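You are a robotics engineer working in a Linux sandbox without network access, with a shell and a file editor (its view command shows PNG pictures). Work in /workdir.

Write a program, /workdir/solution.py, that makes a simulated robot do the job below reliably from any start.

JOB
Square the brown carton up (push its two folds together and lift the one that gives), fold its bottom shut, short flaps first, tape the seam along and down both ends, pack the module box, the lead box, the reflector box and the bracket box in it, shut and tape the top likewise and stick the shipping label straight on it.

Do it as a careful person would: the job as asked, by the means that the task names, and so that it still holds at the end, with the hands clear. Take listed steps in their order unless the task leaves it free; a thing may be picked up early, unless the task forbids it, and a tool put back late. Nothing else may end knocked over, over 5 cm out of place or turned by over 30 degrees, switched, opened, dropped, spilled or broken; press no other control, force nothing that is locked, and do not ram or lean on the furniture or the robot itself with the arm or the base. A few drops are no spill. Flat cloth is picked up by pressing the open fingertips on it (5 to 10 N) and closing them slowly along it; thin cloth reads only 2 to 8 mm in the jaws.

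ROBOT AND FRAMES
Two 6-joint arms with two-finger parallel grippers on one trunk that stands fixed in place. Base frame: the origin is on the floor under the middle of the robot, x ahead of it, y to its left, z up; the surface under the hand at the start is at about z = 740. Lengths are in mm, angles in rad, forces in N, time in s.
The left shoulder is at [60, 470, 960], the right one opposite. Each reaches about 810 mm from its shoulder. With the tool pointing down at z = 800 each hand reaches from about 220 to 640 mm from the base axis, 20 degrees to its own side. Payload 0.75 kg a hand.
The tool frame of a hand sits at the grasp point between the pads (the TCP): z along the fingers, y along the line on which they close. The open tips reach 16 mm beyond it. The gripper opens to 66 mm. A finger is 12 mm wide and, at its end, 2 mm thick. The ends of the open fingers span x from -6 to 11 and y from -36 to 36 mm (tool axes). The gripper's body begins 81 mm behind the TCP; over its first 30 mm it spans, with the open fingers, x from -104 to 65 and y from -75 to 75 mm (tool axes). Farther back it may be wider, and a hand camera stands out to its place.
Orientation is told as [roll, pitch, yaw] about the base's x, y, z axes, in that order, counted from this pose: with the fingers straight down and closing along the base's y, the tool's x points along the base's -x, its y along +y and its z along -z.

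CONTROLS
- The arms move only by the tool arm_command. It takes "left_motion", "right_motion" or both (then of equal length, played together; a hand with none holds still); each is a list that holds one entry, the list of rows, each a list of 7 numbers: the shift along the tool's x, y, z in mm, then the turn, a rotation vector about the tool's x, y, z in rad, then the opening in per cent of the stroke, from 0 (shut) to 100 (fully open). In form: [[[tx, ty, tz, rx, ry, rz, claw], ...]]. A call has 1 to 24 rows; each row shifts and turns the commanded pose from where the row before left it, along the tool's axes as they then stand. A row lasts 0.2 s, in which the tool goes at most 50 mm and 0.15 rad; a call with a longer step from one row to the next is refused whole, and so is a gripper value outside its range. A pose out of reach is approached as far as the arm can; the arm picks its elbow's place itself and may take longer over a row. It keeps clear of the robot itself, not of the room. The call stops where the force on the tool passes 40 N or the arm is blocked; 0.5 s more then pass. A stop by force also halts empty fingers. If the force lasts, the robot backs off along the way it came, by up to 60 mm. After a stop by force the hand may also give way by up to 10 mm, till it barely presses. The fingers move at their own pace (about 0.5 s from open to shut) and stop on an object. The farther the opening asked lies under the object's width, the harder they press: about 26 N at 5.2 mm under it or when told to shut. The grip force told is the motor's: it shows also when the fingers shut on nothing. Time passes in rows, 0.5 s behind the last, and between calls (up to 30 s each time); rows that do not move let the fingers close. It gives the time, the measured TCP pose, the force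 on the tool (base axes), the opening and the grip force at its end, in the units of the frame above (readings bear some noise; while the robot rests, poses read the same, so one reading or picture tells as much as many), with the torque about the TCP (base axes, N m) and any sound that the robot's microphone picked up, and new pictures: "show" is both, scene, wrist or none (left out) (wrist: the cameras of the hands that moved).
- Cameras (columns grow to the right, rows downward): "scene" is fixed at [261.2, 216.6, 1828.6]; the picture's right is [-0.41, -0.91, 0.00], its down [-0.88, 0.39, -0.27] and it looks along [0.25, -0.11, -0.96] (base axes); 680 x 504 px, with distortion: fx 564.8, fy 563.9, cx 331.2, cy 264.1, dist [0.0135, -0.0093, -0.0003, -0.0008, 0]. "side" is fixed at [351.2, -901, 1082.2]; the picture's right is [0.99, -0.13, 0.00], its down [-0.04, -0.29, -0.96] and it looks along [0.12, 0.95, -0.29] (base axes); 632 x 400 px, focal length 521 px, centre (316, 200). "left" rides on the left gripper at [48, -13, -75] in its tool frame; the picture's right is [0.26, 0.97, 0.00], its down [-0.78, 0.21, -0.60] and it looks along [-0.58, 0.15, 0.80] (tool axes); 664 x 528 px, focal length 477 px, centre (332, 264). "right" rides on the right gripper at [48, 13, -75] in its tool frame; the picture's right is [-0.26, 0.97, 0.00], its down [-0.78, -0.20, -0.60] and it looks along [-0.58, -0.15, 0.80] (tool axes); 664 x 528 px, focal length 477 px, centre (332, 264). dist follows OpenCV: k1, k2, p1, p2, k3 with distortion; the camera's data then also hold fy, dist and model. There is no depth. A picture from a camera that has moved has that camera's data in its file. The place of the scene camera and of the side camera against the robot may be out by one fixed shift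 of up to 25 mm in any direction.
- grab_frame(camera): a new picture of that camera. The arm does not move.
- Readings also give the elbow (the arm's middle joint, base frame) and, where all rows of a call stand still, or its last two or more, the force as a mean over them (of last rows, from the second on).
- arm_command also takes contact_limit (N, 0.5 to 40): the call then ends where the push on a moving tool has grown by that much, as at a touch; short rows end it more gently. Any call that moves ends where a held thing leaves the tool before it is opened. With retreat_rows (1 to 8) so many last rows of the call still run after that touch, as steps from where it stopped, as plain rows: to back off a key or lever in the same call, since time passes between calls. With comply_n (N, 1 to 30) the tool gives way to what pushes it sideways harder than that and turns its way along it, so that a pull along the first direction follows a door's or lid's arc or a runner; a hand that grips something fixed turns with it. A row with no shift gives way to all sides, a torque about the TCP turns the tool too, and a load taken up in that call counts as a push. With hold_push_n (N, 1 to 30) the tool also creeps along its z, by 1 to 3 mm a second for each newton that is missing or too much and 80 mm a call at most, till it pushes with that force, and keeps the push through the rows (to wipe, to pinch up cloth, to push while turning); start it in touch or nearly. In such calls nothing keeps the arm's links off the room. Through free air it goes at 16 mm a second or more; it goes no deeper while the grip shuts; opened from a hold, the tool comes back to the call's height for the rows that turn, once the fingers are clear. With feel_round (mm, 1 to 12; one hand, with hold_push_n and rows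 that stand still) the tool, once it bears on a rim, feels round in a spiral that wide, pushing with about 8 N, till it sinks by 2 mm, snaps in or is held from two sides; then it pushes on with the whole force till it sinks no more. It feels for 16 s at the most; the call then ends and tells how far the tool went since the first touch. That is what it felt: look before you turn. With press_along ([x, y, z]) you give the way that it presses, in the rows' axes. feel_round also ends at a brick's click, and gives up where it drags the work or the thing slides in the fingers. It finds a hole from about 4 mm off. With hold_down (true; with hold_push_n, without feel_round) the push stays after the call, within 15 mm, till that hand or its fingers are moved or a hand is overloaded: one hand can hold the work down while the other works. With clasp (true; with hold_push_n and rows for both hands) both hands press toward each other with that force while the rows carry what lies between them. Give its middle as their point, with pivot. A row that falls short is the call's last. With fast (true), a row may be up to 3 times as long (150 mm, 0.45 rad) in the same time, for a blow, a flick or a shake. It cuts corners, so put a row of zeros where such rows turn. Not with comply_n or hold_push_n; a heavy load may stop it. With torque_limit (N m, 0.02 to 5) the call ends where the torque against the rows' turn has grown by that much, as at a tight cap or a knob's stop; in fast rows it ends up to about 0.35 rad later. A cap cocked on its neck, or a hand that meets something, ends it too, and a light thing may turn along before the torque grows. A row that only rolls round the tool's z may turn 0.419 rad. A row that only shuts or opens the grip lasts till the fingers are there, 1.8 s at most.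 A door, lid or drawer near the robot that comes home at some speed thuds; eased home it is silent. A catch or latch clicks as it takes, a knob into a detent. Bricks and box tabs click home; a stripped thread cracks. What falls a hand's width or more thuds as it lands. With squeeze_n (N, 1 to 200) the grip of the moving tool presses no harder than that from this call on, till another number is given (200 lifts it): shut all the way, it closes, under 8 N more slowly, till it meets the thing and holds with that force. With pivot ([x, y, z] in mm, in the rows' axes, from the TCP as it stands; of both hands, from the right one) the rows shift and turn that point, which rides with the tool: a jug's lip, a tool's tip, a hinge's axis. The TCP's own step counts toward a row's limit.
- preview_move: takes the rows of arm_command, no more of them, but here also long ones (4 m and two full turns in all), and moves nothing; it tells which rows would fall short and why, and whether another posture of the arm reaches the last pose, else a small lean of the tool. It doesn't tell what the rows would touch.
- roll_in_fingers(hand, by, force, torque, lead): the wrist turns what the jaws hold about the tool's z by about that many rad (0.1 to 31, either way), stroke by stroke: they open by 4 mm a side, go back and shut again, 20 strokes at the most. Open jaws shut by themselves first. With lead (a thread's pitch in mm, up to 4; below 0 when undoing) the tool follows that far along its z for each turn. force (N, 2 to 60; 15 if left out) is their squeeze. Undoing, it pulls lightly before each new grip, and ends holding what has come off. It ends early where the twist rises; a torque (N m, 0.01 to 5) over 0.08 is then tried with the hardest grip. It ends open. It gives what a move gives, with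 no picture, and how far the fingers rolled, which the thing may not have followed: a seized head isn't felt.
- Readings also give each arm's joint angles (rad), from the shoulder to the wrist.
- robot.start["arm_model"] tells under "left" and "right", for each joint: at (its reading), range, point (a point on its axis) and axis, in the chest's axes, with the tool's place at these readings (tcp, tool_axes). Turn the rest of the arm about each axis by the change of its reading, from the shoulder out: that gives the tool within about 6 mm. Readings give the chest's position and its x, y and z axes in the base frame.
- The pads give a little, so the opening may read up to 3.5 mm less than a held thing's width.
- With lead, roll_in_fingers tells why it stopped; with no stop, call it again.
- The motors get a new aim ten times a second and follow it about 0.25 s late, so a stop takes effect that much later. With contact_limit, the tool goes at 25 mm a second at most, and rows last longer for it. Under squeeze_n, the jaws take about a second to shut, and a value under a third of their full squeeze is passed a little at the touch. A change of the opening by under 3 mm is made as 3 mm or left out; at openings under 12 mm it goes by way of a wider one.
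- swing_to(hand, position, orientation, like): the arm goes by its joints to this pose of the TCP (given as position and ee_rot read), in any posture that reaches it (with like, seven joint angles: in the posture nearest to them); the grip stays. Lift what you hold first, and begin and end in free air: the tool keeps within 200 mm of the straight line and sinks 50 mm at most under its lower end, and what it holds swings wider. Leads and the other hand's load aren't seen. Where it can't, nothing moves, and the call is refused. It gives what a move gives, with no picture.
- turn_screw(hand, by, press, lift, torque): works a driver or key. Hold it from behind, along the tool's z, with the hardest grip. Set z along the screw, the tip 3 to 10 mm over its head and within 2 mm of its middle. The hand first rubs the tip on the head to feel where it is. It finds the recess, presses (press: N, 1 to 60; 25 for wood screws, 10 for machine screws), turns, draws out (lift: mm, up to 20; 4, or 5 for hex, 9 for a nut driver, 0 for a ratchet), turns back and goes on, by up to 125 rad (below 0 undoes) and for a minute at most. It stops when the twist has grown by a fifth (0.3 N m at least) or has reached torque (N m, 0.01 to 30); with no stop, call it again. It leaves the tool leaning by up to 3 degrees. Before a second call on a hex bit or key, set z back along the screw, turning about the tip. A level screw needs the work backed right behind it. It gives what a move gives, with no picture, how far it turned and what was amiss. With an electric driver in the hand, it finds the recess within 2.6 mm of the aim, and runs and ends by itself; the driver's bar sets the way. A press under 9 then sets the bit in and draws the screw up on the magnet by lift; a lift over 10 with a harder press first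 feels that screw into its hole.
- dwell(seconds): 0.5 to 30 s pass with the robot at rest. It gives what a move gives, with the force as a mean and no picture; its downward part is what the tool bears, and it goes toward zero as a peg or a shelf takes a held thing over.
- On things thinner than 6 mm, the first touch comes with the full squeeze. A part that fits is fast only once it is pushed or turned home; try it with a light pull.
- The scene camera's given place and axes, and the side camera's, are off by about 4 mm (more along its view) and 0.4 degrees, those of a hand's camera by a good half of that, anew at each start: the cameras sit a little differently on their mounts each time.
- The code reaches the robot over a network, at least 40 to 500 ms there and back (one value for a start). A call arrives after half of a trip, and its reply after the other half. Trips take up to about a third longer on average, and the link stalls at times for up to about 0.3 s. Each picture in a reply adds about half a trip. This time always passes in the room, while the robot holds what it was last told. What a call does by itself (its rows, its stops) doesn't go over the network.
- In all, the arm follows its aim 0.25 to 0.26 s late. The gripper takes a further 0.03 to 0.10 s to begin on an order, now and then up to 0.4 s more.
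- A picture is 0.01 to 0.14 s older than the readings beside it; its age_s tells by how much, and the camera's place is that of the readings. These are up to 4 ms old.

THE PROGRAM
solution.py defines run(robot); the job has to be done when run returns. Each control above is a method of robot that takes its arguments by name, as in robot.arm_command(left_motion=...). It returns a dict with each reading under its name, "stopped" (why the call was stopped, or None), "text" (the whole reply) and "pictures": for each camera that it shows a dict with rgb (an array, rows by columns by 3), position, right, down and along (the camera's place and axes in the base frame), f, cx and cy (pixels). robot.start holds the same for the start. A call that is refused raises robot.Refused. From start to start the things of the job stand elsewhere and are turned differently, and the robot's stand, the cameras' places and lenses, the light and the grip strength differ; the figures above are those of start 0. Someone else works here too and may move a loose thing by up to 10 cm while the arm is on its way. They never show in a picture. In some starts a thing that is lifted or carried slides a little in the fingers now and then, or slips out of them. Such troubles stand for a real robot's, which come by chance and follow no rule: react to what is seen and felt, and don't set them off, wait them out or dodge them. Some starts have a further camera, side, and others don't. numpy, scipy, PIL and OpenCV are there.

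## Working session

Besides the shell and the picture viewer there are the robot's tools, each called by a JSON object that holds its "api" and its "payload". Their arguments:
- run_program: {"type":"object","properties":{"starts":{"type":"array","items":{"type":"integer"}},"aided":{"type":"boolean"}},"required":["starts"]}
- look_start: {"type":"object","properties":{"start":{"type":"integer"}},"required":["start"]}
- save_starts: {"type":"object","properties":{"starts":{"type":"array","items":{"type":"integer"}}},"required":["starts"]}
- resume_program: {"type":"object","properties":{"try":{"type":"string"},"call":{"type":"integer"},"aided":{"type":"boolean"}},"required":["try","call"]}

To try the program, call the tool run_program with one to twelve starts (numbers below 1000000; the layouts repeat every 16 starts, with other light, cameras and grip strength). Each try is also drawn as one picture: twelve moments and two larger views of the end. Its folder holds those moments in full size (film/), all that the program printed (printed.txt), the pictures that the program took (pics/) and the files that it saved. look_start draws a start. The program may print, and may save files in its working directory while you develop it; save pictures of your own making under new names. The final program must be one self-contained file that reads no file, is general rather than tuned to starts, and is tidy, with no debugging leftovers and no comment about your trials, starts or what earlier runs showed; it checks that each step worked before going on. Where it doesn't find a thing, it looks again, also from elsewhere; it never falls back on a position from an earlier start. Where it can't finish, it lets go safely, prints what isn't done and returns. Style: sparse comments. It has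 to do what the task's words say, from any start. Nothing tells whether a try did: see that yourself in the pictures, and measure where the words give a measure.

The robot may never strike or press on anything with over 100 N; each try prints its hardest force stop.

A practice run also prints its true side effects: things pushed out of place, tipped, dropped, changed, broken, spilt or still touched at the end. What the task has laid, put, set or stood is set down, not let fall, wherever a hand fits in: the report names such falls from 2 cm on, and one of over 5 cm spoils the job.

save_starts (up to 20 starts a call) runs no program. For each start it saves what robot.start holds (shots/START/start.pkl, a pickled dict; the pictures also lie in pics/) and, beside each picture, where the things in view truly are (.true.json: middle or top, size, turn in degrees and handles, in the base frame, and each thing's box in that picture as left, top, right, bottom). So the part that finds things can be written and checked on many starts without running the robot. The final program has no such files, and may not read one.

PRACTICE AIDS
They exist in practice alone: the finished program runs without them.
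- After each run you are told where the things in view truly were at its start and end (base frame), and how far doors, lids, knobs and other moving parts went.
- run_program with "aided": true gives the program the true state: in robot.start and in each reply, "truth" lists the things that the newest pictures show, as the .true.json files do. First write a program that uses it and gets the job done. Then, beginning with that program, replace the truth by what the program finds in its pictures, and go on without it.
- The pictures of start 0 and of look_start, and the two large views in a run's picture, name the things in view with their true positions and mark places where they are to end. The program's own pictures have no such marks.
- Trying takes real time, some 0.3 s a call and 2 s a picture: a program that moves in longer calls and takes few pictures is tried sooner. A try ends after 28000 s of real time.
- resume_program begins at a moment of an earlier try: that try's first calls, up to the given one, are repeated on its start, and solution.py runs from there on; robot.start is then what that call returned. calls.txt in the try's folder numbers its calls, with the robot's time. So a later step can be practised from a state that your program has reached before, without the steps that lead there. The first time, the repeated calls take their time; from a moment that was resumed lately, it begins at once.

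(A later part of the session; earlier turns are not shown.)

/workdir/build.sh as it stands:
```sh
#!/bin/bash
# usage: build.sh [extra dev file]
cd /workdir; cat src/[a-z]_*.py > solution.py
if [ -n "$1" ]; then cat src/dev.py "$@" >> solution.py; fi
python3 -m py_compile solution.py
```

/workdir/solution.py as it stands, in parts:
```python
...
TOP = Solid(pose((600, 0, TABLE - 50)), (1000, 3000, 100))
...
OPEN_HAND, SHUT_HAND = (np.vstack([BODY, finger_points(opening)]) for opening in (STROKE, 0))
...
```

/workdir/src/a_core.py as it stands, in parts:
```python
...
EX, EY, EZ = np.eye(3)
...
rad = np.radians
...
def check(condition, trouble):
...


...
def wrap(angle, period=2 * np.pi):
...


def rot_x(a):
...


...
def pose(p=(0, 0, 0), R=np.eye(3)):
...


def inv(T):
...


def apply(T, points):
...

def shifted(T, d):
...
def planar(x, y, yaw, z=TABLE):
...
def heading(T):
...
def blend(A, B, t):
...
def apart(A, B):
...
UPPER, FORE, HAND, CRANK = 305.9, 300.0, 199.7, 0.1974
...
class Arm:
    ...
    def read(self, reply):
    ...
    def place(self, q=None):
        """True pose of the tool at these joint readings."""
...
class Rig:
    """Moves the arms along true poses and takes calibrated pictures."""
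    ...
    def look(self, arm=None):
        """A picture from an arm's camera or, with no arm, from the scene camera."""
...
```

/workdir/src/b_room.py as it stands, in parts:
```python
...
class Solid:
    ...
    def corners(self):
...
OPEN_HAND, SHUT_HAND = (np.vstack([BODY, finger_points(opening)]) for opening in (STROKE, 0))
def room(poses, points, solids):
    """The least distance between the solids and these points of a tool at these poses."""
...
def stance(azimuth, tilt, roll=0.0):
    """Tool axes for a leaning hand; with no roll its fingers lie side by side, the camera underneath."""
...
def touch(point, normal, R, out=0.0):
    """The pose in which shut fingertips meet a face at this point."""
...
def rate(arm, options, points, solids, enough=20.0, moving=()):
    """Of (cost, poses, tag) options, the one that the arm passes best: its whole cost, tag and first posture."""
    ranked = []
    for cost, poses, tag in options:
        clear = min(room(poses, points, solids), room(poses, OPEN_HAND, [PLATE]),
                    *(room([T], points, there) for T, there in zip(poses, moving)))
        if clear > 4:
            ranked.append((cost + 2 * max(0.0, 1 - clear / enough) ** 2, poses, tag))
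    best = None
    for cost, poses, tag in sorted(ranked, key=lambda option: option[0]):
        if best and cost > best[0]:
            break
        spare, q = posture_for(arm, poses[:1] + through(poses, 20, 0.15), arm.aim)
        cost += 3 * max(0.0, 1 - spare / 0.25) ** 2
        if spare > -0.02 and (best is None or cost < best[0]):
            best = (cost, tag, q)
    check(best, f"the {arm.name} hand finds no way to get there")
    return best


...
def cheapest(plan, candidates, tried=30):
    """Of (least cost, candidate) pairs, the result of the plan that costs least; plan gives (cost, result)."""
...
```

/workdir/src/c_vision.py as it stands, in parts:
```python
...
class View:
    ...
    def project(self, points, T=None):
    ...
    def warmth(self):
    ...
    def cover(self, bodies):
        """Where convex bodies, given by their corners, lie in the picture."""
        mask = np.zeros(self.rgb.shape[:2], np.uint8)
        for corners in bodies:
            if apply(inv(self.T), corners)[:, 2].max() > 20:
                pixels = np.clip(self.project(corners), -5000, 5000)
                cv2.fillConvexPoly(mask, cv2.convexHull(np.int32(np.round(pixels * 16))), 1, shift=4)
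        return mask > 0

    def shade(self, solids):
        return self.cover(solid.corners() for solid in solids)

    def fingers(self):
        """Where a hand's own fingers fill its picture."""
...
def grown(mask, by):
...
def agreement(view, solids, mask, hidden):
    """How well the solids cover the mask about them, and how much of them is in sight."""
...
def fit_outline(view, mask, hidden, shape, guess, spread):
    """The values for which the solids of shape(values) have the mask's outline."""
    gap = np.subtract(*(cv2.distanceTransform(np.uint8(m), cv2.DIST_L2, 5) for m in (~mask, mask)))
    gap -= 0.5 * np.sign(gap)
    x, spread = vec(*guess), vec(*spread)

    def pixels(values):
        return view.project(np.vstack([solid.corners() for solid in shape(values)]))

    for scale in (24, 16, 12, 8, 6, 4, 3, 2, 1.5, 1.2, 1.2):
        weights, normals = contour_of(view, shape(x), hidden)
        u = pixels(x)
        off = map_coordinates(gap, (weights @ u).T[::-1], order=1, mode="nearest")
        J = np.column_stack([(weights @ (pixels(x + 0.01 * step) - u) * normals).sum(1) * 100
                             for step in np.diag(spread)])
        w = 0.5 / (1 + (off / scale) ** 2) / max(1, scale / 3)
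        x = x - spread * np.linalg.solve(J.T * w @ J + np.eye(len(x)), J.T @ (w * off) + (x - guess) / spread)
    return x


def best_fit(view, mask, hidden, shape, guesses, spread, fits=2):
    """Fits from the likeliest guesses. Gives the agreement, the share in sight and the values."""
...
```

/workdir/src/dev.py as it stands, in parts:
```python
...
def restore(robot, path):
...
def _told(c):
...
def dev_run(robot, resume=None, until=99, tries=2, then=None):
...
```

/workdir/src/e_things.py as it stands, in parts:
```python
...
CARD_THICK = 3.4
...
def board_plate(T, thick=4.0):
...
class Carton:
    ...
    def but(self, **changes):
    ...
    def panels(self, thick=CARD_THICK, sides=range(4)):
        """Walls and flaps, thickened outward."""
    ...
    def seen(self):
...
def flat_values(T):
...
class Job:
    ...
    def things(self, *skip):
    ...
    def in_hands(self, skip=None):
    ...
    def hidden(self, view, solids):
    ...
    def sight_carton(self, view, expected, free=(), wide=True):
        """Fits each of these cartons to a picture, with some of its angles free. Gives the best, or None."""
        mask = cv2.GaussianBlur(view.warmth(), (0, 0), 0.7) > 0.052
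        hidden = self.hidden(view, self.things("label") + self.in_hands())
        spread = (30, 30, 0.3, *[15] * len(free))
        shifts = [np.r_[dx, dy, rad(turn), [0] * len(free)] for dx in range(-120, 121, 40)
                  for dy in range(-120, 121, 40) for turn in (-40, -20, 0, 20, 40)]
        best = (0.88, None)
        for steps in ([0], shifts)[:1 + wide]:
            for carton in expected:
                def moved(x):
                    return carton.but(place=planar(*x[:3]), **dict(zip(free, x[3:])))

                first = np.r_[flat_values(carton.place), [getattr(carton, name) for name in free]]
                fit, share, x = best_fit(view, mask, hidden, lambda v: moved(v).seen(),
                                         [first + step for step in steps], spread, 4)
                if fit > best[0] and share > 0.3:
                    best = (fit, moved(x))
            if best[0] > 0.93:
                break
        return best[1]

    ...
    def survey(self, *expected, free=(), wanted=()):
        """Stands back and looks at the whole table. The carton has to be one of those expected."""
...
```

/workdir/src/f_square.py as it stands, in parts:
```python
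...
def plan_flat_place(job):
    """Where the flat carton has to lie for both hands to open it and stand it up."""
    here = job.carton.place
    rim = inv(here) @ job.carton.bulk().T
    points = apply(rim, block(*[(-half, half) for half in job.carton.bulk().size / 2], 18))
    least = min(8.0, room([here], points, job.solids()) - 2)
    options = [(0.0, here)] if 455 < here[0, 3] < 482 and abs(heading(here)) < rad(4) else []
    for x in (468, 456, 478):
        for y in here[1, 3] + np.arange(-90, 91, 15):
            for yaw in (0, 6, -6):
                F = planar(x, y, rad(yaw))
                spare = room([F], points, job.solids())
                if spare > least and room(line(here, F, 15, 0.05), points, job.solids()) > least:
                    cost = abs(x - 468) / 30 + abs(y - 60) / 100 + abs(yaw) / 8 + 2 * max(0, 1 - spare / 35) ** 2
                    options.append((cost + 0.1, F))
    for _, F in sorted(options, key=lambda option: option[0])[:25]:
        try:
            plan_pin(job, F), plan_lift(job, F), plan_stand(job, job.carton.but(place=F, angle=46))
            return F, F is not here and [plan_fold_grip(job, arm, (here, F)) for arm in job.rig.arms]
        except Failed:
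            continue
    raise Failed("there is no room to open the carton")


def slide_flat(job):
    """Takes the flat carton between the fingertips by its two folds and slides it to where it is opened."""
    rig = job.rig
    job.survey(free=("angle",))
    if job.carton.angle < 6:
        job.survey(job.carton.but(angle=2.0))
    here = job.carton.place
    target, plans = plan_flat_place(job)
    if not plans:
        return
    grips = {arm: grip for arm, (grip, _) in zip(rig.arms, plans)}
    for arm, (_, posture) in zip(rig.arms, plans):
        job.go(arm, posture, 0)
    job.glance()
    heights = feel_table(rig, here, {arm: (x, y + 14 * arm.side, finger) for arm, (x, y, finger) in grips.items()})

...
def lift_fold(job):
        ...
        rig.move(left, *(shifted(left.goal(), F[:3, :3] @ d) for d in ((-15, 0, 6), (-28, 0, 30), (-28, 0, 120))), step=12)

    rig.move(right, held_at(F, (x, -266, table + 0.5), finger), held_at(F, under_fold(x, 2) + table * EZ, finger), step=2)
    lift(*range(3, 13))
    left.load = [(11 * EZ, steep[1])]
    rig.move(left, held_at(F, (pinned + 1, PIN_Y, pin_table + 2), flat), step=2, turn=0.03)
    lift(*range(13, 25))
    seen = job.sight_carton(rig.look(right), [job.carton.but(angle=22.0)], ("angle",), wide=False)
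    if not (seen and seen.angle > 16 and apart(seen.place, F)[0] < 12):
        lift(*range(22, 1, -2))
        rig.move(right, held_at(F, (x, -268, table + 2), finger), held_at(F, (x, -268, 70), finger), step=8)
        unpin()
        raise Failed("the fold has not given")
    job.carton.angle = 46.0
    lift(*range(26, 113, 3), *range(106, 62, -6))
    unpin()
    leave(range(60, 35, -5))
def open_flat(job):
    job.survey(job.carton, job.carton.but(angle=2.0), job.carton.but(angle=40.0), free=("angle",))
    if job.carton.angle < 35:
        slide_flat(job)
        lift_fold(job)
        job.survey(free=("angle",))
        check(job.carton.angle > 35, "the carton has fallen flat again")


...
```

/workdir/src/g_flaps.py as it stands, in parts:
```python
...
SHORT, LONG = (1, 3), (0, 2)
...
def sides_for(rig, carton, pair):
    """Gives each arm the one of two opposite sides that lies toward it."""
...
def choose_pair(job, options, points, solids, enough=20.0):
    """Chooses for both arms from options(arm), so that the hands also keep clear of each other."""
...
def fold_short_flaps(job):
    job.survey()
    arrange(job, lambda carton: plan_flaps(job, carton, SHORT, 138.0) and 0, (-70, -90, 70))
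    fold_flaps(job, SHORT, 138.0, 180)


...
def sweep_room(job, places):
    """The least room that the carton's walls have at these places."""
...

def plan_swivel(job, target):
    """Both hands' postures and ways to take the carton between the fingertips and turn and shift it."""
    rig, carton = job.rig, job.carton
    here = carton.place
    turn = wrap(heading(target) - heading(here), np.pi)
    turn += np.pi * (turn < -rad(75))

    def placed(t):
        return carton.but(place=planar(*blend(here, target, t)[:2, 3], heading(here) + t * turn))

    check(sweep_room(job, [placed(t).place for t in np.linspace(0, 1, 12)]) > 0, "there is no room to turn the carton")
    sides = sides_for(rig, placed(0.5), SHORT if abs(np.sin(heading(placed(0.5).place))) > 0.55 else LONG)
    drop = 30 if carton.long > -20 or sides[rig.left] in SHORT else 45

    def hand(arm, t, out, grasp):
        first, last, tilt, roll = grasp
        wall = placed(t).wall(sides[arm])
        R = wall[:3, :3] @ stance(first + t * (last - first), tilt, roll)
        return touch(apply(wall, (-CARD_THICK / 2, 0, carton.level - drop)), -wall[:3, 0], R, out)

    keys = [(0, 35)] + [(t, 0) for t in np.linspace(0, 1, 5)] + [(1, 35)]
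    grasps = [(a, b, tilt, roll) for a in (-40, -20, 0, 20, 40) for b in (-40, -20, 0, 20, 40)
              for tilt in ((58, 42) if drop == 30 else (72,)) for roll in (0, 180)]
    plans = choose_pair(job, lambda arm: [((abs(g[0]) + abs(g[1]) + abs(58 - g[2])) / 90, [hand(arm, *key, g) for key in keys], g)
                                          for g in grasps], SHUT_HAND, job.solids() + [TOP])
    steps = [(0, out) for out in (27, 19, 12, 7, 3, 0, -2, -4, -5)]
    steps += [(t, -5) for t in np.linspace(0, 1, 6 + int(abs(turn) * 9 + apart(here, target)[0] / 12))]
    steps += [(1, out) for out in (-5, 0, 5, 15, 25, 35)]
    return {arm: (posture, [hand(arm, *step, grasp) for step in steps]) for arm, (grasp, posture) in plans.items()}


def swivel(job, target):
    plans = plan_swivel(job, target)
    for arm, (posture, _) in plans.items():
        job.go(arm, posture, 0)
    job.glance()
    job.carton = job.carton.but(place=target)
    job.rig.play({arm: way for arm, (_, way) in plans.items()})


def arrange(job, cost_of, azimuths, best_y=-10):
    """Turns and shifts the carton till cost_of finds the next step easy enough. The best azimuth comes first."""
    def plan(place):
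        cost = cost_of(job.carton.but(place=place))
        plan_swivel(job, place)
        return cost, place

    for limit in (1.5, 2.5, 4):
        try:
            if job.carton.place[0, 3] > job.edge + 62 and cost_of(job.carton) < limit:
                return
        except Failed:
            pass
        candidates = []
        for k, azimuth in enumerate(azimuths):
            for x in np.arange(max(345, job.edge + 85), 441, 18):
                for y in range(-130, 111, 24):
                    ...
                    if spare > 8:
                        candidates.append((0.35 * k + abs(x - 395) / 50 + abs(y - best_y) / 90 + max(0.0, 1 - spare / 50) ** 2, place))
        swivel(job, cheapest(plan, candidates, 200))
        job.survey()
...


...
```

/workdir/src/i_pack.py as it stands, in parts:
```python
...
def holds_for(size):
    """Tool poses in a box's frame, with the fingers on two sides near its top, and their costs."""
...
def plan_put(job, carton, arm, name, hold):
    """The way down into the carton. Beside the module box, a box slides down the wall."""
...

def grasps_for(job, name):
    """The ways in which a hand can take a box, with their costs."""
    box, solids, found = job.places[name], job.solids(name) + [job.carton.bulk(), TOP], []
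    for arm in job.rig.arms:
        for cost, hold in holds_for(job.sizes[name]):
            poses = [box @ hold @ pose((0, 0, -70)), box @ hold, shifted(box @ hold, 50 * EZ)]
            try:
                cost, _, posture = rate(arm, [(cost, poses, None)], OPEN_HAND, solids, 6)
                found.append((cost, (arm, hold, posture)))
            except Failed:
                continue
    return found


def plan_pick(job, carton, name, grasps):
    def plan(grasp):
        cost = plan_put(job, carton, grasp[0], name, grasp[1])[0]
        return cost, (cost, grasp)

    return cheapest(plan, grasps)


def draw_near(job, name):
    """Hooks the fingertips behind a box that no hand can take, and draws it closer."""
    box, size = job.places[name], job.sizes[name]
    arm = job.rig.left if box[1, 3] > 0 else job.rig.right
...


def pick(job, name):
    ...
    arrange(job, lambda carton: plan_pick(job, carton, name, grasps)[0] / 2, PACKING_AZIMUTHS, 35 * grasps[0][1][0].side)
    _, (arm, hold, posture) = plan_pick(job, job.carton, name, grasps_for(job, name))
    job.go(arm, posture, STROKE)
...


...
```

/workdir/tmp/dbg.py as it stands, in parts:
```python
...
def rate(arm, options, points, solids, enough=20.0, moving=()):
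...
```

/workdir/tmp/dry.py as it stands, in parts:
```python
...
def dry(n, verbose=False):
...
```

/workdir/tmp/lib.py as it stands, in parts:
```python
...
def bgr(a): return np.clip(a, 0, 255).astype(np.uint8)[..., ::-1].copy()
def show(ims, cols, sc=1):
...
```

```bash
cd /workdir; python3 - <<'E'
p='src/i_pack.py'; s=open(p).read()
a=s.index("def grasps_for("); b=s.index("def draw_near(")
s=s[:a]+'''def grasps_for(job, name):
    """The ways in which a hand can take a box if the carton is not in the way, with their costs."""
    box, solids, found = job.places[name], job.solids(name) + [TOP], []
    for arm in job.rig.arms:
        for cost, hold in holds_for(job.sizes[name]):
            poses = [box @ hold @ pose((0, 0, -70)), box @ hold, shifted(box @ hold, 50 * EZ)]
            try:
                cost, _, posture = rate(arm, [(cost, poses, None)], OPEN_HAND, solids, 10)
                found.append((cost, (arm, hold, posture, poses)))
            except Failed:
                continue
    return found


def plan_pick(job, carton, name, grasps):
    def plan(grasp):
        arm, hold, posture, poses = grasp
        check(room(poses, OPEN_HAND, carton.panels()) > 12, f"the carton is in the way of the {name}")
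        cost = plan_put(job, carton, arm, name, hold)[0]
        return cost, (cost, arm, hold, posture)

    return cheapest(plan, grasps)


'''+s[b:]
s=s.replace("_, (arm, hold, posture) = plan_pick","_, arm, hold, posture = plan_pick")
open(p,'w').write(s)
E
time timeout 500 python3 tmp/dry.py 13
```

```text
  2 open_flat 1.0s 47 calls [468.  55.] az 0 lying th 45 short 0 long 0
  3 stand_up 0.4s 15 calls [428.  15.] az -90 177 th 57 short 0 long 0
  4 make_square 0.5s 13 calls [400.  15.] az 69 177 th 90 short 0 long 0
  5 fold_short_flaps 0.7s 18 calls [400.  15.] az 69 177 th 90 short 88 long 0
  6 fold_long_flaps 9.7s 38 calls [399. -10.] az -36 177 th 90 short 88 long 52
  7 tape_seam 1.2s 65 calls [399. -10.] az -36 177 th 90 short 88 long 90
  8 turn_over 2.2s 42 calls [399.  38.] az -10 103 th 90 short 0 long 0
  9 spread_flaps 0.4s 18 calls [399.  38.] az -10 103 th 90 short 0 long -50
  10 pack 0.5s 18 calls [399.  38.] az -10 103 th 90 short 0 long -50
  11 shove_module 0.3s 11 calls [399.  38.] az -10 103 th 90 short 0 long -50
  12 pack 2.5s 43 calls [381.  14.] az -15 103 th 90 short 0 long -50
  13 pack 0.5s 21 calls [381.  14.] az -15 103 th 90 short 0 long -50
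  14 pack 0.7s 21 calls [381.  14.] az -15 103 th 90 short 0 long -50
13 FAILED 15 fold_short_flaps () the two hands find no way to get there together ['fold_short_flaps:94', 'arrange:201', 'cheapest:141', 'cheapest:134', 'plan:184', 'plan_swivel:163', 'choose_pair:24'] [381.  14.] az -15 103 th 90 short 0 long -50
real	2m54.861s
user	2m54.759s
sys	0m0.093s
```

```bash
cd /workdir; python3 - <<'E'
p='src/b_room.py'; s=open(p).read()
s=s.replace('''    for cost, poses, tag in options:
        clear = min(''','''    for cost, poses, tag in options:
        if np.linalg.norm(np.array(poses)[:, :3] @ (0, 0, -HAND, 1) - arm.shoulder, axis=1).max() > UPPER + FORE + 10:
            continue
        clear = min(''')
open(p,'w').write(s)
p='src/g_flaps.py'; s=open(p).read()
a=s.index("def plan_swivel(job, target):"); b=s.index("def swivel(job, target):")
s=s[:a]+'''def plan_swivel(job, target):
    """Both hands' postures and ways to take the carton between the fingertips and turn and shift it."""
    carton, here = job.carton, job.carton.place
    turn = wrap(heading(target) - heading(here), np.pi)
    turn += np.pi * (turn < -rad(75))
    steps = [(0, out) for out in (35, 27, 19, 12, 7, 3, 0, -2, -4, -5)]
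    steps += [(t, -5) for t in np.linspace(0, 1, 6 + int(abs(turn) * 9 + apart(here, target)[0] / 12))]
    steps += [(1, out) for out in (-5, 0, 5, 15, 25, 35)]
    keys = steps[:1] + [(t, 0) for t in np.linspace(0, 1, 5)] + steps[-1:]
    placed = {t: carton.but(place=planar(*blend(here, target, t)[:2, 3], heading(here) + t * turn)) for t, _ in keys + steps}
    check(sweep_room(job, [placed[t].place for t, _ in steps[9:-5]]) > 0, "there is no room to turn the carton")

    def plan(pair):
        walls = {arm: {t: placed[t].wall(k) for t in placed} for arm, k in sides_for(job.rig, placed[0.5], pair).items()}
        under_flap = pair == LONG and carton.long < -20

        def hand(arm, t, out, first, last, tilt, roll):
            wall = walls[arm][t]
            R = wall[:3, :3] @ stance(first + t * (last - first), tilt, roll)
            return touch(apply(wall, (-CARD_THICK / 2, 0, carton.level - 30 - 12 * under_flap)), -wall[:3, 0], R, out)

        grasps = [(a, b, tilt, roll) for a in (-40, -20, 0, 20, 40) for b in (-40, -20, 0, 20, 40)
                  for tilt in ((78,) if under_flap else (58, 42)) for roll in (0, 180)]
        plans = choose_pair(job, lambda arm: [((abs(g[0]) + abs(g[1]) + abs(58 - g[2])) / 90, [hand(arm, *key, *g) for key in keys], g)
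                                              for g in grasps], SHUT_HAND, job.solids() + [TOP])
        return 0, {arm: (posture, [hand(arm, *step, *grasp) for step in steps[1:]]) for arm, (grasp, posture) in plans.items()}

    return cheapest(plan, [(abs(placed[0.5].wall(pair[0])[0, 0]), pair) for pair in (LONG, SHORT)])


'''+s[b:]
s=s.replace("and 0, (-70, -90, 70))","and 0, (-55, -70, -42, 70, -90))")
s=s.replace("swivel(job, cheapest(plan, candidates, 200))","swivel(job, cheapest(plan, candidates, 120))")
open(p,'w').write(s)
E
time timeout 500 python3 tmp/dry.py 13 | tail -8
```

```text
  12 pack 2.2s 43 calls [381.  14.] az -15 103 th 90 short 0 long -50
  13 pack 0.5s 21 calls [381.  14.] az -15 103 th 90 short 0 long -50
  14 pack 0.5s 21 calls [381.  14.] az -15 103 th 90 short 0 long -50
  15 fold_short_flaps 19.9s 50 calls [381. -10.] az -42 103 th 90 short 88 long -50
  16 fold_long_flaps 1.0s 24 calls [381. -10.] az -42 103 th 90 short 88 long 52
  17 tape_seam 1.1s 66 calls [381. -10.] az -42 103 th 90 short 88 long 90
  18 stick_label 0.1s 5 calls [381. -10.] az -42 103 th 90 short 88 long 90
13 ok 517 calls [381. -10.] az -42 103 th 90 short 88 long 90 {'mod': array([ 0., 44.]), 'lea': array([  0., -36.]), 'ref': array([  0., -30.]), 'bra': array([  0., -30.])}
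real	0m36.859s
user	0m36.924s
sys	0m0.061s
```

```bash
cd /workdir
cat > tmp/r.py <<'E'
def run(robot): dev_run(robot, until=7)
E
./build.sh tmp/r.py; (timeout 3000 python3 tmp/dry.py 0 1 2 3 4 5 6 7 8 9 10 11 12 14 15 > tmp/dry.log 2>&1 &)
```

```text
(no output)
```

{"api": "run_program", "payload": {"starts": [13], "aided": true}}

```text
start 13: the program ran to its end; ended at 170 s after 129 calls; force stops 0; side effects: none; picture: runs/059_start13/film.png
truly, at the start (base frame, mm): brown carton middle [425.0, 55.0, 742.0], turned -90.0 degrees; module box middle [305.0, 272.0, 758.0], turned -105.0 degrees; brown carton inside top [380.0, 55.0, 818.0], turned -90.0 degrees; lead box middle [445.0, 244.0, 755.0], turned 174.0 degrees; reflector box middle [401.0, 463.0, 751.0], turned 10.0 degrees; bracket box middle [419.0, -461.0, 756.0], turned 79.0 degrees; shipping label middle [555.0, 270.0, 815.0], turned -90.0 degrees; brown carton back bottom flap middle [336.0, -95.0, 751.0], turned to 0.0 degrees (shut 90.0, open 0.0); brown carton front bottom flap middle [336.0, 55.0, 742.0], turned to 0.0 degrees (shut 90.0, open 0.0); brown carton right bottom flap middle [340.0, -130.0, 744.0], turned to -0.0 degrees (shut 90.0, open 0.0); brown carton left bottom flap middle [340.0, 90.0, 748.0], turned to 0.0 degrees (shut 90.0, open 0.0); label feeder middle [581.0, 270.0, 777.0], turned -90.0 degrees; brown carton back wall middle [425.0, -95.0, 751.0], turned to 178.0 degrees (shut 90.0, open 0.0); brown carton right wall middle [425.0, -130.0, 744.0], turned to 2.0 degrees (shut 90.0, open 0.0); brown carton left wall middle [425.0, 90.0, 748.0], turned to 2.0 degrees (shut 90.0, open 0.0); brown carton back top flap middle [514.0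, -95.0, 751.0], turned to 0.0 degrees (shut 90.0, open 0.0)
truly, at the end (base frame, mm): brown carton middle [472.0, 55.0, 742.0], turned -92.0 degrees; module box middle [305.0, 272.0, 758.0], turned -105.0 degrees; brown carton inside top [428.0, 57.0, 819.0], turned -92.0 degrees; lead box middle [442.0, 315.0, 755.0], turned 178.0 degrees; reflector box middle [401.0, 463.0, 751.0], turned 10.0 degrees; bracket box middle [419.0, -461.0, 756.0], turned 79.0 degrees; shipping label middle [555.0, 270.0, 815.0], turned -90.0 degrees; brown carton right bottom flap middle [382.0, -127.0, 750.0], turned to 1.3 degrees (shut 90.0, open 0.0); brown carton back bottom flap middle [379.0, -91.0, 762.0], turned to -0.8 degrees (shut 90.0, open 0.0); brown carton right wall middle [467.0, -130.0, 750.0], turned to 5.9 degrees (shut 90.0, open 0.0); brown carton front bottom flap middle [384.0, 58.0, 742.0], turned to -0.1 degrees (shut 90.0, open 0.0); brown carton left bottom flap middle [388.0, 93.0, 753.0], turned to 0.3 degrees (shut 90.0, open 0.0); brown carton back wall middle [468.0, -94.0, 761.0], turned to 174.1 degrees (shut 90.0, open 0.0); red tape gun middle [454.0, -310.0, 769.0], turned 0.0 degrees; brown carton left wall middle [473.0, 91.0, 753.0], turned to 5.9 degrees (shut 90.0, open 0.0); brown carton right top flap middle [552.0, -132.0, 749.0], turned to -0.0 degrees (shut 90.0, open 0.0)
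truly, parts that move: brown carton back bottom flap turns from 90 (shut) to 0 (open) degrees: 0 at the start, -0.8 to 0 on the way, -0.8 at the end; brown carton front bottom flap turns from 90 (shut) to 0 (open) degrees: 0 at the start, -0.1 to 0.1 on the way, -0.1 at the end; brown carton right bottom flap turns from 90 (shut) to 0 (open) degrees: -0 at the start, -0 to 1.9 on the way, 1.3 at the end; brown carton left bottom flap turns from 90 (shut) to 0 (open) degrees: 0 at the start, 0 to 0.3 on the way, 0.3 at the end; brown carton back wall turns from 90 (shut) to 0 (open) degrees: 178 at the start, 157 to 178 on the way, 174.1 at the end; brown carton right wall turns from 90 (shut) to 0 (open) degrees: 2 at the start, 2 to 23 on the way, 5.9 at the end; brown carton left wall turns from 90 (shut) to 0 (open) degrees: 2 at the start, 2 to 23 on the way, 5.9 at the end; brown carton back top flap turns from 90 (shut) to 0 (open) degrees: 0 at the start, 0 to 0 on the way, 0 at the end
== ck_00_calibrate: call 55 t 69 cpu 4
  survey [57] [424.  57.] az 0 lying th 2 short 0 long 0 | true [] tape gun [ 454.  -305.7    0.2] label [553.9 271.8   0.1] module box [ 304.4  273.5 -104.3] lead box [444.9 246.5  -5.8] reflector box [399.4 466.9  11.4] bracket box [ 420.5 -457.7   79.1]
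== ck_01_take_stock: call 57 t 69 cpu 5
  survey [58] [424.  57.] az 0 lying th 1 short 0 long 0 | true []
  survey [59] [424.  57.] az 0 lying th 1 short 0 long 0 | true []
  survey [60] [424.  57.] az 0 lying th 2 short 0 long 0 | true []
solution.py:746: RuntimeWarning: overflow encountered in square
  w = 0.5 / (1 + (off / scale) ** 2) / max(1, scale / 3)
  glance [69] | true [425. -20. 746.] az 90 axis [100   0   0] th 2 
open flat: the lead box was moved
  survey [94] [469.  57.] az -0 lying th 1 short 0 long 0 | true [([469.0, 55.0, 742.0], -91.0, 0)]
  survey [95] [469.  57.] az -0 lying th 1 short 0 long 0 | true [([469.0, 55.0, 742.0], -91.0, 0)]
  survey [96] [468.  57.] az -0 lying th 2 short 0 long 0 | true [([469.0, 55.0, 742.0], -91.0, 0)]
  glance [108] | true [468. -20. 746.] az 89 axis [100  -1   0] th 2 
open flat: the fold has not given
GAVE UP the fold has not given ['open_flat:1502', 'lift_fold:1491']
== ck_failed: call 127 t 170 cpu 10
end [129] | true [470. -19. 751.] az 88 axis [100  -3   0] th 6
```

```bash
cd /workdir; ls runs/059_start13/pics | tail -12; cat tmp/dry.log; python3 tmp/m.py 2 0.8 $(ls runs/059_start13/pics/*right.png | tail -1) $(ls runs/059_start13/pics/*left.png | tail -1)
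```

```text
112_scene.json
112_scene.png
119_left.json
119_left.png
126_scene.json
126_scene.png
144_right.json
144_right.png
150_scene.json
150_scene.png
151_side.json
151_side.png
0 FAILED 2 open_flat () there is no room to open the carton ['open_flat:219', 'slide_flat:130', 'plan_flat_place:120'] [414.  85.] az 25 lying th 2 short 0 long 0
1 FAILED 15 fold_short_flaps () the right arm finds no free way ['fold_short_flaps:94', 'arrange:200', 'swivel:173', 'go:162', 'travel:214', 'check:20'] [397.  38.] az -10 103 th 90 short 0 long -50
2 ok 488 calls [399. -10.] az -36 103 th 90 short 88 long 90 {'mod': array([ 0., 44.]), 'lea': array([  0., -36.]), 'ref': array([  0., -30.]), 'bra': array([  0., -30.])}
3 FAILED 2 open_flat () there is no room to open the carton ['open_flat:219', 'slide_flat:130', 'plan_flat_place:120'] [389. 115.] az -20 lying th 2 short 0 long 0
   (draw near) lead box
4 FAILED 12 pack ('lead box',) the left hand finds no way to get there ['pack:162', 'pick:132', 'draw_near:36', 'draw_near:122', 'choose:126', 'rate:121', 'check:20'] [403.  38.] az -10 103 th 90 short 0 long -50
5 FAILED 2 open_flat () there is no room to open the carton ['open_flat:219', 'slide_flat:130', 'plan_flat_place:120'] [397. 156.] az 4 lying th 2 short 0 long 0
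6 FAILED 6 fold_long_flaps () the seam is too far for the tape gun ['fold_long_flaps:100', 'arrange:200', 'cheapest:143', 'cheapest:136', 'plan:182', '<lambda>:100', 'taping_cost:94', 'plan_track:41', 'check:20'] [400.  30.] az 69 177 th 90 short 88 long 0
7 FAILED 6 fold_long_flaps () the right hand finds no way to get there ['fold_long_flaps:100', 'arrange:200', 'cheapest:143', 'cheapest:136', 'plan:182', '<lambda>:100', 'taping_cost:94', 'plan_track:39', 'rate:121', 'check:20'] [400.  -0.] az 69 177 th 90 short 88 long 0
8 FAILED 2 open_flat () there is no room to open the carton ['open_flat:219', 'slide_flat:130', 'plan_flat_place:120'] [475. -45.] az 0 lying th 2 short 0 long 0
9 ok 492 calls [399. -10.] az -36 103 th 90 short 88 long 90 {'mod': array([ 0., 44.]), 'lea': array([  0., -36.]), 'ref': array([  0., -30.]), 'bra': array([  0., -30.])}
10 FAILED 2 open_flat () there is no room to open the carton ['open_flat:219', 'slide_flat:130', 'plan_flat_place:120'] [440.  -4.] az 13 lying th 2 short 0 long 0
```

View /workdir/tmp/m.png

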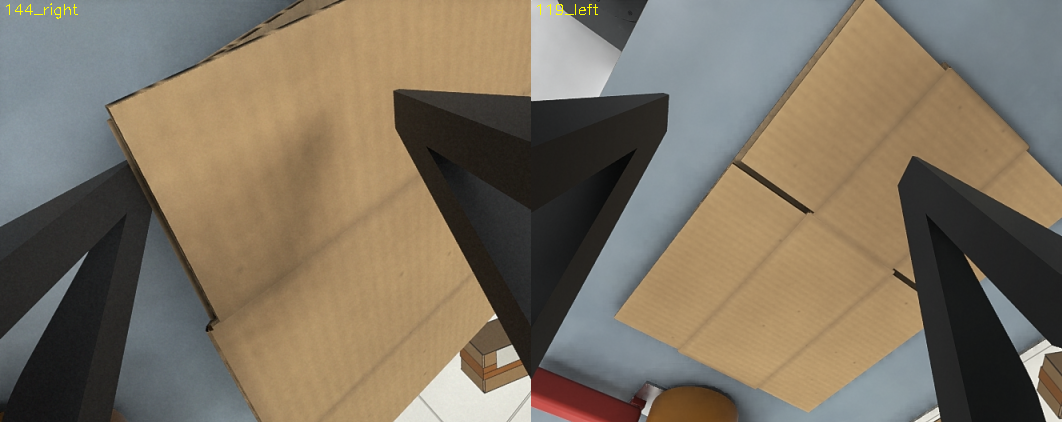

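```bash
cd /workdir; cat >> tmp/lib.py <<'E'
def load_view(job, path, opening=None):
    """A stored picture as Rig.look would give it."""
    from PIL import Image
    path = path if path.startswith('/') else '/workdir/runs/' + path
    pic = json.load(open(path[:-4] + '.json')); pic['rgb'] = np.asarray(Image.open(path).convert('RGB'))
    name = path[:-4].split('_')[-1]; arm = dict(left=job.rig.left, right=job.rig.right).get(name)
    old = Rig.call; Rig.call = lambda *a, **k: dict(pictures={name: pic})
    try: v = job.rig.look(arm)
    finally: Rig.call = old
    if opening is not None: v.opening = opening
    return v
def overlay(view, solids, mask=None, hidden=None, colour=(0, 255, 0)):
    im = bgr(view.rgb)
    if hidden is not None: im[hidden] = im[hidden] // 2 + (60, 0, 0)
    if mask is not None: cv2.drawContours(im, cv2.findContours(np.uint8(mask), cv2.RETR_LIST, cv2.CHAIN_APPROX_NONE)[0], -1, (0, 0, 255), 1)
    cv2.drawContours(im, cv2.findContours(np.uint8(view.shade(solids)), cv2.RETR_LIST, cv2.CHAIN_APPROX_NONE)[0], -1, colour, 1)
    return im
E
cat runs/059_start13/pics/144_right.json | head -c 600; cat > tmp/t12.py <<'E'
exec(open('/workdir/tmp/lib.py').read())
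job=restore(None,'059_start13/ck_failed.pkl'); v=load_view(job,'059_start13/pics/144_right.png',66)
c=job.carton.but(angle=22.); print(_told(c))
mask = cv2.GaussianBlur(v.warmth(), (0, 0), 0.7) > 0.052
hid=v.fingers()|grown(v.shade(board_plate(job.board)),3)
def moved(x): return c.but(place=planar(*x[:3]),angle=x[3])
r=best_fit(v,mask,hid,lambda x:moved(x).seen(),[np.r_[flat_values(c.place),22]],(4,4,.03,15)); print(r)
tilt=c.place@pose((0,110,0),rot_x(-rad(9.3)))@pose((0,-110,0))
flat=job.carton.but(place=tilt,angle=2.)
print(agreement(v,c.seen(),mask,hid),agreement(v,flat.seen(),mask,hid))
show([overlay(v,moved(r[2]).seen(),mask,hid),overlay(v,flat.seen(),mask,hid)],2,.8)
E
python3 tmp/t12.py
```

```text
{"position": [313.1, -193.2, 889.7], "right": [0.2483, 0.7976, 0.5498], "down": [0.7865, -0.4973, 0.3662], "along": [0.5654, 0.3415, -0.7508], "f": 476.9, "cx": 332.0, "cy": 264.0, "age_s": 0.043}[469.  58.] az -1 lying th 22 short 0 long 0
(np.float64(0.9966355711882551), np.float64(0.5552642546450205), array([474.2,  58.4,  -0. ,  23.8]))
(np.float64(0.9354152206460199), np.float64(0.5744654311489164)) (np.float64(0.9259730594203969), np.float64(0.593845710123216))
```

View /workdir/tmp/m.png

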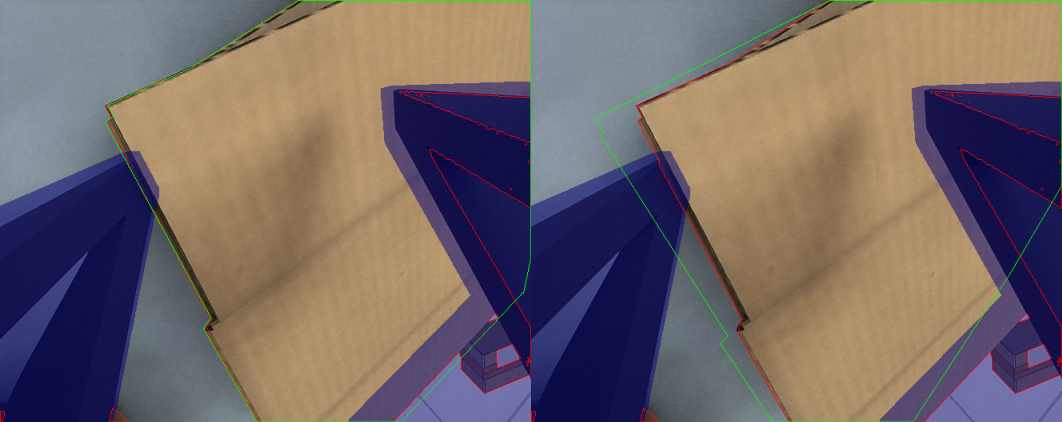

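```bash
cd /workdir; python3 - <<'E'
p='src/c_vision.py'; s=open(p).read()
a=s.index("        for corners in bodies:"); b=s.index("        return mask > 0")
s=s[:a]+'''        for corners in bodies:
            depth = apply(inv(self.T), corners)[:, 2] - 15
            i, j = np.nonzero((depth[:, None] > 0) & (depth < 0))
            cuts = corners[i] + (corners[j] - corners[i]) * (depth[i] / (depth[i] - depth[j]))[:, None]
            if depth.max() > 0:
                pixels = self.project(np.vstack([corners[depth > 0], cuts]))
                cv2.fillConvexPoly(mask, cv2.convexHull(np.int32(np.round(pixels * 16))), 1, shift=4)
'''+s[b:]
s=s.replace("    gap -= 0.5 * np.sign(gap)\n","    gap = np.clip(gap - 0.5 * np.sign(gap), -500, 500)\n")
open(p,'w').write(s)
E
cat > tmp/t12.py <<'E'
exec(open('/workdir/tmp/lib.py').read())
job=restore(None,'059_start13/ck_failed.pkl'); v=load_view(job,'059_start13/pics/144_right.png',66)
hid=job.hidden(v,job.things('label')); print(hid.mean())
print(_told(job.sight_carton(v,[job.carton.but(angle=22.)],('angle',),wide=False)))
E
python3 tmp/t12.py; git -C /workdir status >/dev/null 2>&1; cat tmp/dry.log | tail -5
```

```text
0.2773851086162833
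[474.  60.] az -1 lying th 22 short 0 long 0
9 ok 492 calls [399. -10.] az -36 103 th 90 short 88 long 90 {'mod': array([ 0., 44.]), 'lea': array([  0., -36.]), 'ref': array([  0., -30.]), 'bra': array([  0., -30.])}
10 FAILED 2 open_flat () there is no room to open the carton ['open_flat:219', 'slide_flat:130', 'plan_flat_place:120'] [440.  -4.] az 13 lying th 2 short 0 long 0
11 ok 497 calls [401. -10.] az -36 103 th 90 short 88 long 90 {'mod': array([ 0., 44.]), 'lea': array([  0., -36.]), 'ref': array([  0., -30.]), 'bra': array([  0., -30.])}
12 ok 488 calls [397. -10.] az -36 103 th 90 short 88 long 90 {'mod': array([ 0., 44.]), 'lea': array([  0., -36.]), 'ref': array([  0., -30.]), 'bra': array([  0., -30.])}
14 ok 489 calls [397. -10.] az -36 103 th 90 short 88 long 90 {'mod': array([ 0., 44.]), 'lea': array([  0., -36.]), 'ref': array([  0., -30.]), 'bra': array([  0., -30.])}
```

```bash
cd /workdir; python3 - <<'E'
p='src/e_things.py'; s=open(p).read()
s=s.replace('hidden = self.hidden(view, self.things("label") + self.in_hands())','hidden = self.hidden(view, self.things("label") + self.in_hands() + board_plate(self.board))')
open(p,'w').write(s)
p='src/f_square.py'; s=open(p).read()
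s=s.replace("if not (seen and seen.angle > 16 and apart(seen.place, F)[0] < 12):","if not (seen and seen.angle > 17 and np.all(np.abs(apply(inv(F), seen.place[:3, 3])) < (14, 8, 1))):")
s=s.replace('''    job.survey(free=("angle",))
    if job.carton.angle < 6:
        job.survey(job.carton.but(angle=2.0))
    here = job.carton.place
    target''','''    here = job.carton.place
    target''')
s=s.replace('''    if job.carton.angle < 35:
        slide_flat(job)''','''    if job.carton.angle < 35:
        if job.carton.angle < 4:
            job.survey(job.carton.but(angle=2.0))
        slide_flat(job)''')
open(p,'w').write(s)
E
cat > tmp/r.py <<'E'
def run(robot): dev_run(robot, '059_start13/ck_01_take_stock.pkl', until=7)
E
./build.sh tmp/r.py; sed -n 55,59p runs/059_start13/calls.txt
```

```text
55 69.2 s grab_frame
56 70.6 s grab_frame
57 70.8 s grab_frame
58 71.8 s grab_frame
59 72.3 s grab_frame
```

{"api": "resume_program", "payload": {"try": "059_start13", "call": 57, "aided": true}}

```text
start 13: the program ran to its end; ended at 271 s after 125 calls; force stops 2, the hardest at 40 N; side effects: none; picture: runs/060_start13/film.png
truly, at the start (base frame, mm): brown carton middle [425.0, 55.0, 742.0], turned -90.0 degrees; module box middle [305.0, 272.0, 758.0], turned -105.0 degrees; brown carton inside top [380.0, 55.0, 818.0], turned -90.0 degrees; lead box middle [445.0, 244.0, 755.0], turned 174.0 degrees; reflector box middle [401.0, 463.0, 751.0], turned 10.0 degrees; bracket box middle [419.0, -461.0, 756.0], turned 79.0 degrees; shipping label middle [555.0, 270.0, 815.0], turned -90.0 degrees; brown carton back bottom flap middle [336.0, -95.0, 751.0], turned to 0.0 degrees (shut 90.0, open 0.0); brown carton front bottom flap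 middle [336.0, 55.0, 742.0], turned to 0.0 degrees (shut 90.0, open 0.0); brown carton right bottom flap middle [340.0, -130.0, 744.0], turned to -0.0 degrees (shut 90.0, open 0.0); brown carton left bottom flap middle [340.0, 90.0, 748.0], turned to 0.0 degrees (shut 90.0, open 0.0); label feeder middle [581.0, 270.0, 777.0], turned -90.0 degrees; brown carton back wall middle [425.0, -95.0, 751.0], turned to 178.0 degrees (shut 90.0, open 0.0); brown carton right wall middle [425.0, -130.0, 744.0], turned to 2.0 degrees (shut 90.0, open 0.0); brown carton left wall middle [425.0, 90.0, 748.0], turned to 2.0 degrees (shut 90.0, open 0.0); brown carton back top flap middle [514.0, -95.0, 751.0], turned to 0.0 degrees (shut 90.0, open 0.0)
truly, at the end (base frame, mm): brown carton middle [380.0, 44.0, 866.0], turned -89.0 degrees; module box middle [305.0, 272.0, 758.0], turned -105.0 degrees; brown carton inside top [457.0, 45.0, 911.0], turned -89.0 degrees; lead box middle [442.0, 315.0, 755.0], turned 178.0 degrees; reflector box middle [401.0, 463.0, 751.0], turned 10.0 degrees; bracket box middle [419.0, -461.0, 756.0], turned 79.0 degrees; shipping label middle [555.0, 270.0, 815.0], turned -90.0 degrees; brown carton right bottom flap middle [429.0, -125.0, 951.0], turned to 1.2 degrees (shut 90.0, open 0.0); brown carton left bottom flap middle [428.0, 96.0, 951.0], turned to 0.3 degrees (shut 90.0, open 0.0); brown carton back bottom flap middle [477.0, -74.0, 955.0], turned to -0.6 degrees (shut 90.0, open 0.0); brown carton front bottom flap middle [380.0, 44.0, 955.0], turned to -0.0 degrees (shut 90.0, open 0.0); brown carton right wall middle [428.0, -126.0, 866.0], turned to 37.4 degrees (shut 90.0, open 0.0); brown carton left wall middle [428.0,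 97.0, 866.0], turned to 37.4 degrees (shut 90.0, open 0.0); brown carton back wall middle [476.0, -74.0, 866.0], turned to 142.6 degrees (shut 90.0, open 0.0); brown carton left top flap middle [428.0, 97.0, 782.0], turned to 0.0 degrees (shut 90.0, open 0.0); brown carton right top flap middle [428.0, -126.0, 782.0], turned to -0.8 degrees (shut 90.0, open 0.0)
truly, parts that move: brown carton back bottom flap turns from 90 (shut) to 0 (open) degrees: 0 at the start, -8.1 to 0 on the way, -0.6 at the end; brown carton front bottom flap turns from 90 (shut) to 0 (open) degrees: 0 at the start, -0.3 to 0.1 on the way, -0 at the end; brown carton right bottom flap turns from 90 (shut) to 0 (open) degrees: -0 at the start, -0 to 5.6 on the way, 1.2 at the end; brown carton left bottom flap turns from 90 (shut) to 0 (open) degrees: 0 at the start, 0 to 0.3 on the way, 0.3 at the end; brown carton back wall turns from 90 (shut) to 0 (open) degrees: 178 at the start, 101.9 to 178 on the way, 142.6 at the end; brown carton right wall turns from 90 (shut) to 0 (open) degrees: 2 at the start, 2 to 78.1 on the way, 37.4 at the end; brown carton left wall turns from 90 (shut) to 0 (open) degrees: 2 at the start, 2 to 78.1 on the way, 37.4 at the end; brown carton back top flap turns from 90 (shut) to 0 (open) degrees: 0 at the start, -0.1 to 0.6 on the way, -0.1 at the end
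[424.  57.] az 0 lying th 2 short 0 long 0 | true [([425.0, 55.0, 742.0], -90.0, 0)]
  glance [68] | true [425. -20. 746.] az 90 axis [100   0   0] th 2 
open flat: the lead box was moved
  survey [93] [469.  57.] az -1 lying th 1 short 0 long 0 | true [([470.0, 55.0, 742.0], -91.0, 0)]
  survey [94] [469.  57.] az -1 lying th 2 short 0 long 0 | true [([470.0, 55.0, 742.0], -91.0, 0)]
  glance [106] | true [469. -20. 746.] az 89 axis [100  -2   0] th 2 
  survey [135] [471.  57.] az -1 lying th 44 short 0 long 0 | true [([472.0, 55.0, 742.0], -92.0, 0)]
== ck_02_open_flat: call 135 t 187 cpu 6
  glance [142] | true [470.   1. 795.] az 88 axis [100  -3   0] th 43 
  survey [152] [427.   3.] az -90 177 th 53 short 0 long 0 | true [([362.0, 48.0, 866.0], -91.0, 90)]
== ck_03_stand_up: call 152 t 215 cpu 7
  survey [153] [427.   3.] az -90 177 th 53 short 0 long 0 | true [([362.0, 48.0, 866.0], -91.0, 90)]
  glance [161] | true [424.   3. 866.] az 89 axis [   0    0 -100] th 54 
   #163 arm_command: stopped in row 4 (left hand): the force on the tool passed its limit at 40 N (the readings are from after the stop); the commanded pose is now the measured one | STOPPED stopped in row 4 (left hand): 
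make square: stopped in row 4 (left hand): the force on the tool passed its limit at 40 N (the readings are from after the stop); the commanded pose is now the measured one
   #164 arm_command: stopped in row 3 (left hand): the held thing left the tool; the commanded pose is now the measured one | STOPPED stopped in row 3 (left hand): the held thing left the tool; the commanded pose is now t
  survey [172] [431.  -1.] az 88 177 th 46 short 0 long 0 | true [([376.0, 54.0, 866.0], -93.0, 90)]
  glance [177] | true [429.  -1. 866.] az 86 axis [   0    0 -100] th 47 
   #179 arm_command: stopped in row 4 (left hand): the force on the tool passed its limit at 40 N (the readings are from after the stop); the commanded pose is now the measured one | STOPPED stopped in row 4 (left hand): 
make square: stopped in row 4 (left hand): the force on the tool passed its limit at 40 N (the readings are from after the stop); the commanded pose is now the measured one
GAVE UP stopped in row 4 (left hand): the force on the tool passed its limit at 40 N (the readings are from after the stop); the commanded pose is now the measured one ['make_square:1574', 'squeeze:1564', 'play:333']
== ck_failed: call 181 t 271 cpu 11
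end [182] | true [428. -15. 866.] az -89 axis [   0    0 -100] th 37
```

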